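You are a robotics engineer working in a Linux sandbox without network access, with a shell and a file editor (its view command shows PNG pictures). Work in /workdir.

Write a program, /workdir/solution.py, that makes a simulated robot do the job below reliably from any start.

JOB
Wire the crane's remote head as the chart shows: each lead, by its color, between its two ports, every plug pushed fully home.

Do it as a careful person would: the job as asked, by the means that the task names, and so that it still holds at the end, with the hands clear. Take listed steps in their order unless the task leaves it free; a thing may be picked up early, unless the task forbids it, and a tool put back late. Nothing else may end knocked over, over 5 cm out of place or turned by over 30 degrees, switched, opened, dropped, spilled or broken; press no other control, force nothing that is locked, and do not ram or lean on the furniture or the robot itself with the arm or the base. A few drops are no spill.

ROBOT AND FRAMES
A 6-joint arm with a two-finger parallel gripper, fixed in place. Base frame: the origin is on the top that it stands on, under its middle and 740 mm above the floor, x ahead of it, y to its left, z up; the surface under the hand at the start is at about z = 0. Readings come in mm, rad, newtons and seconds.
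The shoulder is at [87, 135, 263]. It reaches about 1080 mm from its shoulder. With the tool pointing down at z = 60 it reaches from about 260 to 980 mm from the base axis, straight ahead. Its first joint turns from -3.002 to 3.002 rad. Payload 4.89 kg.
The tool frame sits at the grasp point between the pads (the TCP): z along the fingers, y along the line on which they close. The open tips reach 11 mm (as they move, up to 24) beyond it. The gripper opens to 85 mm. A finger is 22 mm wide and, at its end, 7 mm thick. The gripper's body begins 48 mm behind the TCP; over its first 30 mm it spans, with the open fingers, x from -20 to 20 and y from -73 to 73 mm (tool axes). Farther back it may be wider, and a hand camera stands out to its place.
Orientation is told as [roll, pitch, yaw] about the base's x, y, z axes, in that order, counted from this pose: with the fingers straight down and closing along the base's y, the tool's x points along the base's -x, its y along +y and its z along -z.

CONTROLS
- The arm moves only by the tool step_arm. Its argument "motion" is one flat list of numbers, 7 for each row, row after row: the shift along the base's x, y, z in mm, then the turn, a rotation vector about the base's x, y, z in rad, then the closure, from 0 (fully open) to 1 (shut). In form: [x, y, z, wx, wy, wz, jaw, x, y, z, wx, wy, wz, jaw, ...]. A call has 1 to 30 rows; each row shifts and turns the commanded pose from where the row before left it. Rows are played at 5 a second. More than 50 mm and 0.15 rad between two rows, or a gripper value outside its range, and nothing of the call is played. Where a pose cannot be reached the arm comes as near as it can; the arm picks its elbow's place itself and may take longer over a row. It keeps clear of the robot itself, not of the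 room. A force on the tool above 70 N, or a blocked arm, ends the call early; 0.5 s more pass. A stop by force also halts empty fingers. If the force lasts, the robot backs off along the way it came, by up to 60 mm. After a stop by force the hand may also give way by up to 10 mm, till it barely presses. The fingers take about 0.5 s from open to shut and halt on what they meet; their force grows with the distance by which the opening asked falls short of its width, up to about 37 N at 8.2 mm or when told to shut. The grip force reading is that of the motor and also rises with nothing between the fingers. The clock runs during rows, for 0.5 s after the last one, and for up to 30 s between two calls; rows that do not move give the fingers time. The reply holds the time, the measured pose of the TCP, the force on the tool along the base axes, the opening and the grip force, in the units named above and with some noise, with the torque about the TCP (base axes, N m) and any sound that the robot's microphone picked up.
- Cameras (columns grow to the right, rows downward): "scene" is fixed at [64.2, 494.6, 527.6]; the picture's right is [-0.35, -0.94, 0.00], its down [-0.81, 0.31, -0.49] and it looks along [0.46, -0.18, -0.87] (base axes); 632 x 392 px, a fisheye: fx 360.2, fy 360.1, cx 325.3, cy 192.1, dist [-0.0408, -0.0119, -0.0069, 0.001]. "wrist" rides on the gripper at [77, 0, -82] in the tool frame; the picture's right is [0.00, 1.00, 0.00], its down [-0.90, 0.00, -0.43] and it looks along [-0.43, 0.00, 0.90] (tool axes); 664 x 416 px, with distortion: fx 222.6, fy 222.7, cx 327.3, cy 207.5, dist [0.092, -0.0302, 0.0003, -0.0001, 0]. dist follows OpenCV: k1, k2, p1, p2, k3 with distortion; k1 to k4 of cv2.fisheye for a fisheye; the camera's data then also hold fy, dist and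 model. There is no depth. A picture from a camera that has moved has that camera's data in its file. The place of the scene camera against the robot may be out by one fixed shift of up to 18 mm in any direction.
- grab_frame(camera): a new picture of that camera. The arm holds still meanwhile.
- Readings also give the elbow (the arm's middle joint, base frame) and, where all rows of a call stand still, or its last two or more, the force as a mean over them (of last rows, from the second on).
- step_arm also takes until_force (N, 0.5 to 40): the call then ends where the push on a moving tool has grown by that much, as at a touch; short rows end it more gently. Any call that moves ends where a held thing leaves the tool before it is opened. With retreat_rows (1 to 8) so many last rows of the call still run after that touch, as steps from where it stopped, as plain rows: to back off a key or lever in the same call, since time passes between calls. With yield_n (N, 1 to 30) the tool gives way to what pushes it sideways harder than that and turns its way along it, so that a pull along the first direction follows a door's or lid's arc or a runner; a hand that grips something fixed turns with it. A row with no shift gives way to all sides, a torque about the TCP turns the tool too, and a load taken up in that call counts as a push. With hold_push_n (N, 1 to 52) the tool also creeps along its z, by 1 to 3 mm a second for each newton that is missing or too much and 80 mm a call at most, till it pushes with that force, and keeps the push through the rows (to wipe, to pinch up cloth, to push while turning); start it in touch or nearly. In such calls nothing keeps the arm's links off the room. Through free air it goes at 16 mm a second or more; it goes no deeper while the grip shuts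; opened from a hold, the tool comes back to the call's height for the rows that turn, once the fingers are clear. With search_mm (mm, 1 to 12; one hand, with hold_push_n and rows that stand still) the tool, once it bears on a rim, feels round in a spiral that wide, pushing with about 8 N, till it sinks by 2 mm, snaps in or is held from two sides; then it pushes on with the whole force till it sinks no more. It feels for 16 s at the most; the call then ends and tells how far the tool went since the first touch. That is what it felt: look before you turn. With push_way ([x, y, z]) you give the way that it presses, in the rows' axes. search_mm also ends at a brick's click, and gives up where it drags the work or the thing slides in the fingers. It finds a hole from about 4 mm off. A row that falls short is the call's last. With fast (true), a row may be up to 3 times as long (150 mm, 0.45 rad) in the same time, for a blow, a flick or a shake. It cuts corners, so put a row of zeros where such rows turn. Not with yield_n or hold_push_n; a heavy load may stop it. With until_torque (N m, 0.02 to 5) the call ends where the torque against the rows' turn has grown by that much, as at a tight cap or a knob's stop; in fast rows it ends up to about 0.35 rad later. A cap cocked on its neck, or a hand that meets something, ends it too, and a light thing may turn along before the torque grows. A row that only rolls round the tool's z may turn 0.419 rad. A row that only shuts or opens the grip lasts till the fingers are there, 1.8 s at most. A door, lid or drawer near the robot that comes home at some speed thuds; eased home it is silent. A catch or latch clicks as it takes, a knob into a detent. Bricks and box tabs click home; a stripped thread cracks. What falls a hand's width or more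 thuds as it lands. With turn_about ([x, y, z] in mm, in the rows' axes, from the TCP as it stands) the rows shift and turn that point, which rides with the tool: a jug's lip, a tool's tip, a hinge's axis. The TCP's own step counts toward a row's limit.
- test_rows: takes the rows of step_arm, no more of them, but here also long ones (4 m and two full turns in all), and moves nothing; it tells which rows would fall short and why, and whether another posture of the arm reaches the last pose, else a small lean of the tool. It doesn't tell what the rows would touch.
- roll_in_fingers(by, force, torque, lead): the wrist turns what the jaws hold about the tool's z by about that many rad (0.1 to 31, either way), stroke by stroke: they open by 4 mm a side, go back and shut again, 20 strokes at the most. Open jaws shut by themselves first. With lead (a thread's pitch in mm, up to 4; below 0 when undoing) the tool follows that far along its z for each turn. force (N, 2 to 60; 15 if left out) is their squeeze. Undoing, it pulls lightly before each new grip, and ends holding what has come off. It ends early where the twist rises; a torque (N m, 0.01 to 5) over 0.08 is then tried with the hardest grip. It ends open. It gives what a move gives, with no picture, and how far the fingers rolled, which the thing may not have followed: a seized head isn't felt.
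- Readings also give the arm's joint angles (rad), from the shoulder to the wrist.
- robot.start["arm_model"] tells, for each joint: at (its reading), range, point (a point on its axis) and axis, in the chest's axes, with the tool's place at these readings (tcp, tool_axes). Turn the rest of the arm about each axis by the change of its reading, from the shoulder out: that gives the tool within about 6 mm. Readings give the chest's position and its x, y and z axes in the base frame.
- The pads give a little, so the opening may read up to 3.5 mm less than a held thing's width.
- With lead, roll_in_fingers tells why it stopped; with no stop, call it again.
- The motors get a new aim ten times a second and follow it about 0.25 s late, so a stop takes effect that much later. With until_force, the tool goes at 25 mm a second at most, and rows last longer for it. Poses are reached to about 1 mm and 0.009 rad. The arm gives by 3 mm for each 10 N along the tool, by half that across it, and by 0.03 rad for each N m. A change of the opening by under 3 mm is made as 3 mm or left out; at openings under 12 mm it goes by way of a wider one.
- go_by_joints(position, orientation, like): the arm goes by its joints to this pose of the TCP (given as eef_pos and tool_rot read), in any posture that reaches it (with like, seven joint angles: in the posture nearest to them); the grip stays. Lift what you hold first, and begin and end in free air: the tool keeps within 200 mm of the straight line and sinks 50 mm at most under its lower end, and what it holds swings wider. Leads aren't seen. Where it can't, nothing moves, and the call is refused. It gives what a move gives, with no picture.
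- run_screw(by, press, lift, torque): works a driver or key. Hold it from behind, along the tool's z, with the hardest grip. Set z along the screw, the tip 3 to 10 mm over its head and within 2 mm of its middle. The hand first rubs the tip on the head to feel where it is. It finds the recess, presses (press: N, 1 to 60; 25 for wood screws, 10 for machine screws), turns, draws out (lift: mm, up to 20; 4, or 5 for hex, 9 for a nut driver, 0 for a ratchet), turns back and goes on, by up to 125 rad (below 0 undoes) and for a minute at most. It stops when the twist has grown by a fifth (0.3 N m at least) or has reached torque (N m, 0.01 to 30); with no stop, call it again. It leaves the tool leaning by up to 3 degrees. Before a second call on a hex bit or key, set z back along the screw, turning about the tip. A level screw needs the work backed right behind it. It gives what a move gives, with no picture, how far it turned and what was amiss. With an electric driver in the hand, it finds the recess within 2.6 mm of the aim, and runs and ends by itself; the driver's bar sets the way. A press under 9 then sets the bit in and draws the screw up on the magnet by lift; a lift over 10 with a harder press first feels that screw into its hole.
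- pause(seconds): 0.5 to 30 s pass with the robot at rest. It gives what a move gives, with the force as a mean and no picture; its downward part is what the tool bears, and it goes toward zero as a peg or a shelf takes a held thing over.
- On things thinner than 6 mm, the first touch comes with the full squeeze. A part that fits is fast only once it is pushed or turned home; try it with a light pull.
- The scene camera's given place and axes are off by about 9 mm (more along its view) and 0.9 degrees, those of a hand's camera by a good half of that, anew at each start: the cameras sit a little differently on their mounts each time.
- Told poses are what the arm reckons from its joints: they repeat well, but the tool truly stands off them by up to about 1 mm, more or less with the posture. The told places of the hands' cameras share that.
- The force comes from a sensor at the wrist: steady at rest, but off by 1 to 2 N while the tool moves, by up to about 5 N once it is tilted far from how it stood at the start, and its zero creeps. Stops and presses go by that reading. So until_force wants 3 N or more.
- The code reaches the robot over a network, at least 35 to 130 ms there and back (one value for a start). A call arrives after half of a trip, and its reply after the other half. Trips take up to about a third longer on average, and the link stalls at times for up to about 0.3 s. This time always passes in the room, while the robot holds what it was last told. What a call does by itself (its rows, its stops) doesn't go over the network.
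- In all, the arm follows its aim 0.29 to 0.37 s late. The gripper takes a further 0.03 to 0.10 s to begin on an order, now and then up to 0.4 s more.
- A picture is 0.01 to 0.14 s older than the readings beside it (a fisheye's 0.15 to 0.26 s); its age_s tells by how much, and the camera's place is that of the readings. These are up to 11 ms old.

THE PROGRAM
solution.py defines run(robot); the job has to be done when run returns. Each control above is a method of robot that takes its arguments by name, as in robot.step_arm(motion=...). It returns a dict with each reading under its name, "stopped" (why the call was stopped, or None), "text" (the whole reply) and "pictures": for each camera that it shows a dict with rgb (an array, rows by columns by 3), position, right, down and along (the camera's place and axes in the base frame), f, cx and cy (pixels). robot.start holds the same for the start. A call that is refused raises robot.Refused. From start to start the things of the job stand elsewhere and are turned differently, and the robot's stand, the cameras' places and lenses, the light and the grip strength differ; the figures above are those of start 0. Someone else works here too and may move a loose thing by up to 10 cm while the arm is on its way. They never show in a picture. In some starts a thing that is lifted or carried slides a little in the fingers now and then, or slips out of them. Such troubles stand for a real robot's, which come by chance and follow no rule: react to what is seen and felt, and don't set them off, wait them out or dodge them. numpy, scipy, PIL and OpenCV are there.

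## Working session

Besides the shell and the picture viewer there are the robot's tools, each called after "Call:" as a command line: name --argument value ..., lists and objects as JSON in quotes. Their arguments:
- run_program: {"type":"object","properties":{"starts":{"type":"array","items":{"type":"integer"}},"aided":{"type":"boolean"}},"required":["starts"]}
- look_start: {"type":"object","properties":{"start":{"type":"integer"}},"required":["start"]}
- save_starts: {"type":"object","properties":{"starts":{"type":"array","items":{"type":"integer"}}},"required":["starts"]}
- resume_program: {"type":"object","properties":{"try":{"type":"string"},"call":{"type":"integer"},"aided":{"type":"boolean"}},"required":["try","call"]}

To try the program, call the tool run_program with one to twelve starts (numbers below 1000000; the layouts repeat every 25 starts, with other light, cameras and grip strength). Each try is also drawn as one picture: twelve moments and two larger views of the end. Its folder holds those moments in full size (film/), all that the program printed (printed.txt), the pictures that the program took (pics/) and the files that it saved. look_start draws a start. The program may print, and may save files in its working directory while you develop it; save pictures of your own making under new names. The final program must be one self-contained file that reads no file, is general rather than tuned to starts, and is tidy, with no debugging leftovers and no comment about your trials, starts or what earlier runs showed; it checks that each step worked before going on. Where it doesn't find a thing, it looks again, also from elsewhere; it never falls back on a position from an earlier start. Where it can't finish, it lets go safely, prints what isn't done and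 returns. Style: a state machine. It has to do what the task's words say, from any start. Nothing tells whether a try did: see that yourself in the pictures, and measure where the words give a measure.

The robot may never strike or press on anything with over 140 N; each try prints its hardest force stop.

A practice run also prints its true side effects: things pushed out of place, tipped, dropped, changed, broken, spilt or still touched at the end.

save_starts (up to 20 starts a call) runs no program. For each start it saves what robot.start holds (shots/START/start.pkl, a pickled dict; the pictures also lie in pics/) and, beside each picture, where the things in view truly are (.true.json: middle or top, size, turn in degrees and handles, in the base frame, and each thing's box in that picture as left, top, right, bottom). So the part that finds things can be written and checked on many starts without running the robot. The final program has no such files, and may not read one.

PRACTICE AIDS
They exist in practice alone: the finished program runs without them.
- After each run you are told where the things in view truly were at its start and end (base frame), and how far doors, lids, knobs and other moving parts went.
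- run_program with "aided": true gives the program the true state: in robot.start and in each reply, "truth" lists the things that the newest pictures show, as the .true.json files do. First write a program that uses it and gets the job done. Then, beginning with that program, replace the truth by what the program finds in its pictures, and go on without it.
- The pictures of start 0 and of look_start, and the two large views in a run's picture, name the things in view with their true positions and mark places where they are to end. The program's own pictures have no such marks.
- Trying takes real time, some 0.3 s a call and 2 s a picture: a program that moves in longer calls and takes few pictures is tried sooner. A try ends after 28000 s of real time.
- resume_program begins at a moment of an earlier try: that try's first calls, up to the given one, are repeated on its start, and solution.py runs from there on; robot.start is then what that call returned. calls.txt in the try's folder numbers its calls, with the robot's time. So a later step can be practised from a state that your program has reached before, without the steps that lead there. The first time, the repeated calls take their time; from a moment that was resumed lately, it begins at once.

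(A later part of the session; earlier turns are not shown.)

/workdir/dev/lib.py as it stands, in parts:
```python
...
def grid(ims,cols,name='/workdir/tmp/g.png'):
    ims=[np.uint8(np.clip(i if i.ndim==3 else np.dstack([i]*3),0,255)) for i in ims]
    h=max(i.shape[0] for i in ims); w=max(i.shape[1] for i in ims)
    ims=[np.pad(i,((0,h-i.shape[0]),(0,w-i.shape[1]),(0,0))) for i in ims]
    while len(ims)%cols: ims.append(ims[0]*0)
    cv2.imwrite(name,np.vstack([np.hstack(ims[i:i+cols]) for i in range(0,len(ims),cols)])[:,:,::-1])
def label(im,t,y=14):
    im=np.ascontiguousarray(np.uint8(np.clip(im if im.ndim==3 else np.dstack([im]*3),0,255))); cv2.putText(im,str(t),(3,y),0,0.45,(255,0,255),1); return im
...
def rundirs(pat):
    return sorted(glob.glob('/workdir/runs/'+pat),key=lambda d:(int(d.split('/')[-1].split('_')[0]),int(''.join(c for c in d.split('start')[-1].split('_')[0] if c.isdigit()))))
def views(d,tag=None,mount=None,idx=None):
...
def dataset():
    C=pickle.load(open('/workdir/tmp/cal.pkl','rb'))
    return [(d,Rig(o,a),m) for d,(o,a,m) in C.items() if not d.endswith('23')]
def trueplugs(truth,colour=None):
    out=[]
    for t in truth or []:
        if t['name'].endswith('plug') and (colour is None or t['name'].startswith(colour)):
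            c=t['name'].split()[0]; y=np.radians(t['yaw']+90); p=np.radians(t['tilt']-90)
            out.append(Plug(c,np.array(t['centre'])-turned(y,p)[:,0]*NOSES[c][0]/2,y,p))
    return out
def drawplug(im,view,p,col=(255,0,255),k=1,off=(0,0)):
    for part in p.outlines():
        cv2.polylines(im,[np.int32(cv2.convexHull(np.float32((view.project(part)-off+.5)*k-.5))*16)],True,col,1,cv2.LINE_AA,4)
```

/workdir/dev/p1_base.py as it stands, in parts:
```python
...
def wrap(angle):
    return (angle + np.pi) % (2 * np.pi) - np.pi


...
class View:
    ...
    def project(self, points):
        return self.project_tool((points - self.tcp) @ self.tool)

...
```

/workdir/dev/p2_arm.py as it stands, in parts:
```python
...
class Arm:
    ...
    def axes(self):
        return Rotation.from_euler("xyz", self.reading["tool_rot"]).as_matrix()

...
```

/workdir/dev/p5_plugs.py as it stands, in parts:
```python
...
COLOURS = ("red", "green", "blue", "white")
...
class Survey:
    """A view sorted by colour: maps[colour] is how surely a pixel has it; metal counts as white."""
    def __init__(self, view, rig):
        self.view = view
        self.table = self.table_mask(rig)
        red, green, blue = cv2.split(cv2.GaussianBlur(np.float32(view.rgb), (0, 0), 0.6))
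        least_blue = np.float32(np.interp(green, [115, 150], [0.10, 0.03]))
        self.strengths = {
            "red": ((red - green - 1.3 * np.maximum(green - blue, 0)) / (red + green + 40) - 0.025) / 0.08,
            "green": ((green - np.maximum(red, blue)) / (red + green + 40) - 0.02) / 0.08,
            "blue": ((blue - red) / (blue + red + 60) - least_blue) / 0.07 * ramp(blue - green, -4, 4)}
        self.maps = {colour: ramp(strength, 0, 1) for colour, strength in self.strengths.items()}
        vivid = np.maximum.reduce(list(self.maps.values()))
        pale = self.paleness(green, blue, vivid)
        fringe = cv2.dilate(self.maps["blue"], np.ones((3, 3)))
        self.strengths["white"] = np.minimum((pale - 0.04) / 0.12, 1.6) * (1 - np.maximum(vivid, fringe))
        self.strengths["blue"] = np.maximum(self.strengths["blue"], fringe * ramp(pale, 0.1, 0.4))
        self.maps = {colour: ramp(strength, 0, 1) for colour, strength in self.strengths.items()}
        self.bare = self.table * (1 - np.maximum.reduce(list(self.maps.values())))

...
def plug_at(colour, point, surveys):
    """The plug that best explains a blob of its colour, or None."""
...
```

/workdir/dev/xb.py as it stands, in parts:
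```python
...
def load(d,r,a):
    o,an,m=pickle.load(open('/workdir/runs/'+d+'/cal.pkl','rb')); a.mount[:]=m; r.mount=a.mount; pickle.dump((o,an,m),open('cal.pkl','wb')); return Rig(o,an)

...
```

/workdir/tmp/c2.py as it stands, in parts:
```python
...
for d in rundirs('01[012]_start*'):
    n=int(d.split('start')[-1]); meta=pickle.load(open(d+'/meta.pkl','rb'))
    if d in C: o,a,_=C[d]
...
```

View /workdir/tmp/g.png

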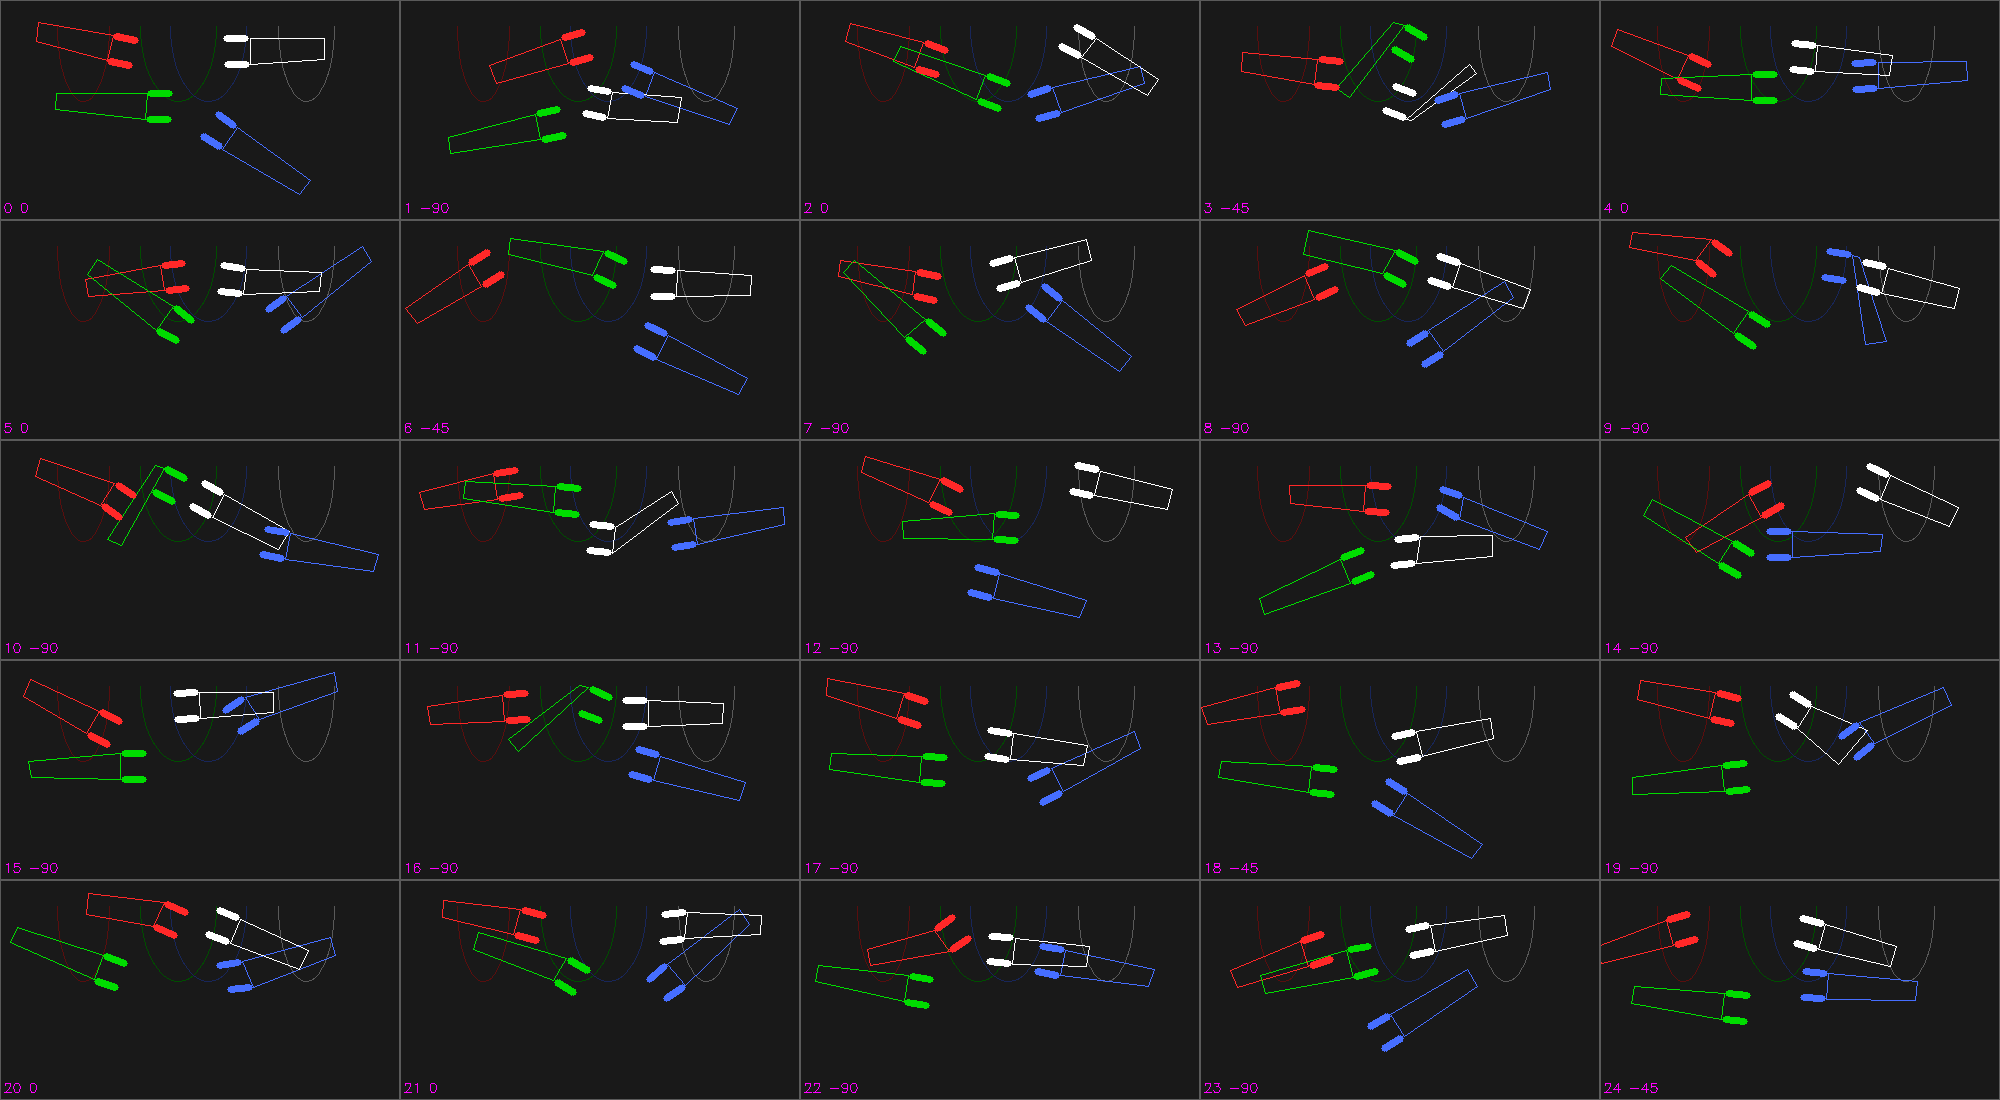

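```bash
cd /workdir; cat > tmp/c3.py <<'E'
from dev.lib import *
ims=[]
def crop(v,p,S,txt,k=4,r=40):
    x,y=np.int32(v.project(p.centre)); pad=lambda im:np.pad(im,((r,r),(r,r),(0,0)))[y:y+2*r,x:x+2*r]
    out=[]
    st=np.dstack([np.clip(S.strengths[p.colour]*60,0,255)]*3)
    for im in (v.rgb,np.uint8(st)):
        c=cv2.resize(pad(im),None,fx=k,fy=k,interpolation=cv2.INTER_NEAREST); out.append(c)
    drawplug(out[1],v,p,k=k,off=(x-r,y-r)); return [label(out[0],txt),out[1]]
d='runs/019_start1'; o,an,m=pickle.load(open(d+'/cal.pkl','rb')); rig=Rig(o,an)
for v in views(d,mount=m,idx=[33,34,35,43,53,54,27,28]):
    c='red' if v.i>30 else 'white'; S=Survey(v,rig)
    for q in trueplugs(v.truth,c):
        if q.centre[2]<15 and np.linalg.norm(q.centre-v.place)<(200 if v.i!=43 else 400):
            ims+=crop(v,q,S,v.i)
            if v.i in(53,27):
                P=np.int32(v.project(q.centre+np.outer(np.arange(-20,21,2.5),q.axes[:,1]))); print([tuple(int(x) for x in v.rgb[y,x]) for x,y in P])
grid(ims[:18],6)
E
python tmp/c3.py
```

```text
[(255, 255, 224), (255, 255, 218), (239, 216, 156), (165, 140, 110), (254, 255, 254), (253, 253, 254), (254, 254, 254), (255, 255, 255), (255, 255, 255), (254, 255, 254), (255, 255, 255), (254, 254, 254), (255, 255, 254), (253, 253, 224), (255, 255, 202), (255, 254, 217), (255, 255, 226)]
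[(255, 255, 219), (255, 255, 215), (255, 254, 211), (253, 254, 204), (255, 252, 191), (255, 241, 183), (255, 220, 199), (253, 184, 164), (255, 181, 162), (255, 179, 160), (250, 142, 122), (143, 67, 37), (99, 63, 35), (120, 85, 47), (255, 241, 184), (255, 255, 207), (254, 254, 207)]
```

View /workdir/tmp/g.png

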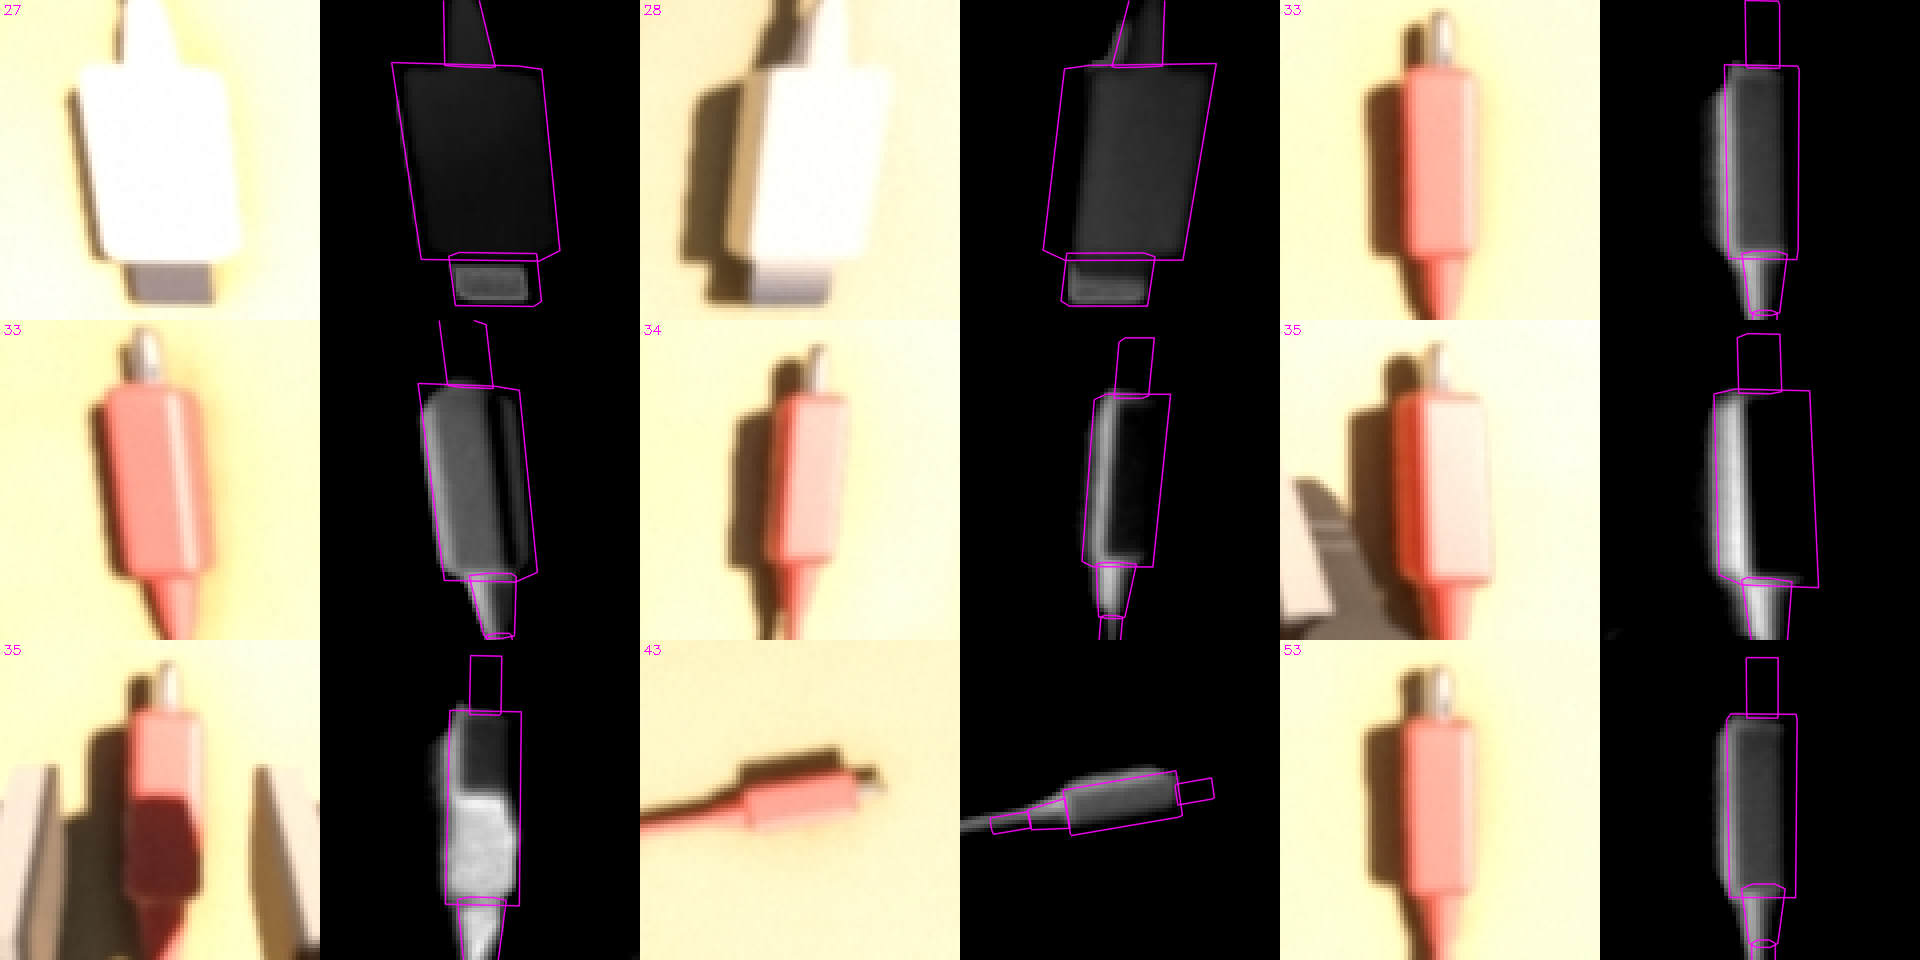

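```bash
cd /workdir; cat > tmp/c4.py <<'E'
"""offline test of plug_at on INSPECT pairs, and old close pairs"""
from dev.lib import *
def pairs():
    out=[]
    for d in rundirs('01[89]_*')+rundirs('0[2-9]*'):
        if not os.path.exists(d+'/cal.pkl') or not os.path.exists(d+'/meta.pkl'): continue
        o,an,m=pickle.load(open(d+'/cal.pkl','rb')); rig=Rig(o,an); V=views(d,'INSPECT',mount=m); seen=[]
        for A,B in zip(V[::2],V[1::2]):
            mid=(A.place+B.place)/2
            for q in trueplugs(B.truth):
                if q.centre[2]<9 and abs(q.pitch)<.05 and np.linalg.norm((q.centre-mid)[:2])<60 and all(np.linalg.norm(q.centre-s)>12 for s in seen): seen.append(q.centre); out.append((d[-11:],rig,A,B,q))
    for d,rig,m in dataset():
        if d[-2:] in('t4','15','16'): continue
        V=views(d,'plug',mount=m)
        for A,B in zip(V[::2],V[1::2]):
            c=A.tag.split()[1]; q=min(trueplugs(B.truth,c),key=lambda q:np.linalg.norm(q.centre-B.tcp))
            if q.centre[2]<9: out.append((d[-11:],rig,A,B,q))
    return out
if __name__=='__main__':
    E=[]
    for d,rig,A,B,q in pairs():
        S=[Survey(A,rig),Survey(B,rig)]; p=plug_at(q.colour,q.centre+[2,-2,0],S)
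        if not p: continue
        e=(p.centre-q.centre)@q.axes; E.append([COLOURS.index(q.colour),*e[:2],np.degrees(wrap(p.yaw-q.yaw)),p.match,A.tag=='INSPECT'])
        if p.match<.74 or abs(E[-1][3])>5: print(d,A.i,q.colour,np.round(E[-1][1:5],2),p.on_side)
    E=np.array(E)
    for k in (0,1):
      for i in range(4): X=E[(E[:,0]==i)&(E[:,5]==k),1:5]; print(k,COLOURS[i],len(X),np.round(np.median(X,0),2),np.round(np.std(X,axis=0),2))
E
python tmp/c4.py
python - <<'E'
p='/workdir/dev/p5_plugs.py'; s=open(p).read()
s=s.replace('''            "red": ((red - green - 1.3 * np.maximum(green - blue, 0)) / (red + green + 40) - 0.025) / 0.08,''','''            "red": ((red - green - yellow * np.maximum(green - blue, 0)) / np.minimum(red + green + 40, 300) - 0.025) / 0.08,''')
s=s.replace('''        least_blue = np''','''        yellow = np.float32(np.interp(green, [100, 200], [1.8, 0.55]))
        least_blue = np''')
open(p,'w').write(s)
E
echo; python tmp/c4.py
```

```text
/019_start1 17 blue [-2.05  0.46  0.63  0.56] False
/019_start1 33 red [-2.1   2.51  2.35  0.62] False
/019_start1 33 red [-1.23  1.33  1.1   0.71] False
/019_start1 155 green [-1.45  0.19  0.98  0.7 ] False
/019_start4 23 white [  3.79  -0.3  -13.52   0.76] False
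/011_start7 29 red [-2.15  1.05  5.27  0.74] False
0 red 36 [-1.2   0.86  0.04  0.84] [0.54 0.68 1.22 0.03]
0 green 36 [-1.88  0.43  0.35  0.87] [0.77 0.37 0.48 0.02]
0 blue 36 [-1.29 -0.44 -0.1   0.84] [0.72 0.67 0.45 0.03]
0 white 36 [-0.44 -0.35 -0.16  0.88] [0.74 0.51 0.66 0.02]
1 red 18 [-0.76  0.74  0.29  0.86] [0.5  0.59 0.69 0.07]
1 green 14 [-1.16  0.14  0.39  0.86] [0.41 0.33 0.46 0.05]
1 blue 12 [-0.59  0.06  0.24  0.84] [0.58 0.53 0.37 0.08]
1 white 14 [-0.16  0.06 -0.45  0.89] [1.11 0.52 3.44 0.05]

/019_start1 17 blue [-2.    0.47  0.62  0.56] False
/019_start1 33 red [-1.33  1.37  2.07  0.64] False
/019_start1 155 green [-1.45  0.19  0.98  0.7 ] False
/019_start4 23 white [  3.78  -0.3  -13.52   0.76] False
0 red 36 [-1.31  0.5  -0.05  0.86] [0.52 0.52 0.83 0.02]
0 green 36 [-1.88  0.43  0.35  0.87] [0.77 0.37 0.48 0.02]
0 blue 36 [-1.29 -0.44 -0.09  0.84] [0.72 0.67 0.45 0.03]
0 white 36 [-0.44 -0.35 -0.16  0.88] [0.74 0.51 0.66 0.02]
1 red 18 [-0.56  0.43  0.35  0.88] [0.35 0.49 0.59 0.06]
1 green 14 [-1.16  0.14  0.39  0.86] [0.41 0.33 0.46 0.05]
1 blue 12 [-0.6   0.06  0.24  0.84] [0.58 0.53 0.37 0.08]
1 white 14 [-0.16  0.05 -0.45  0.89] [1.11 0.52 3.44 0.05]
```

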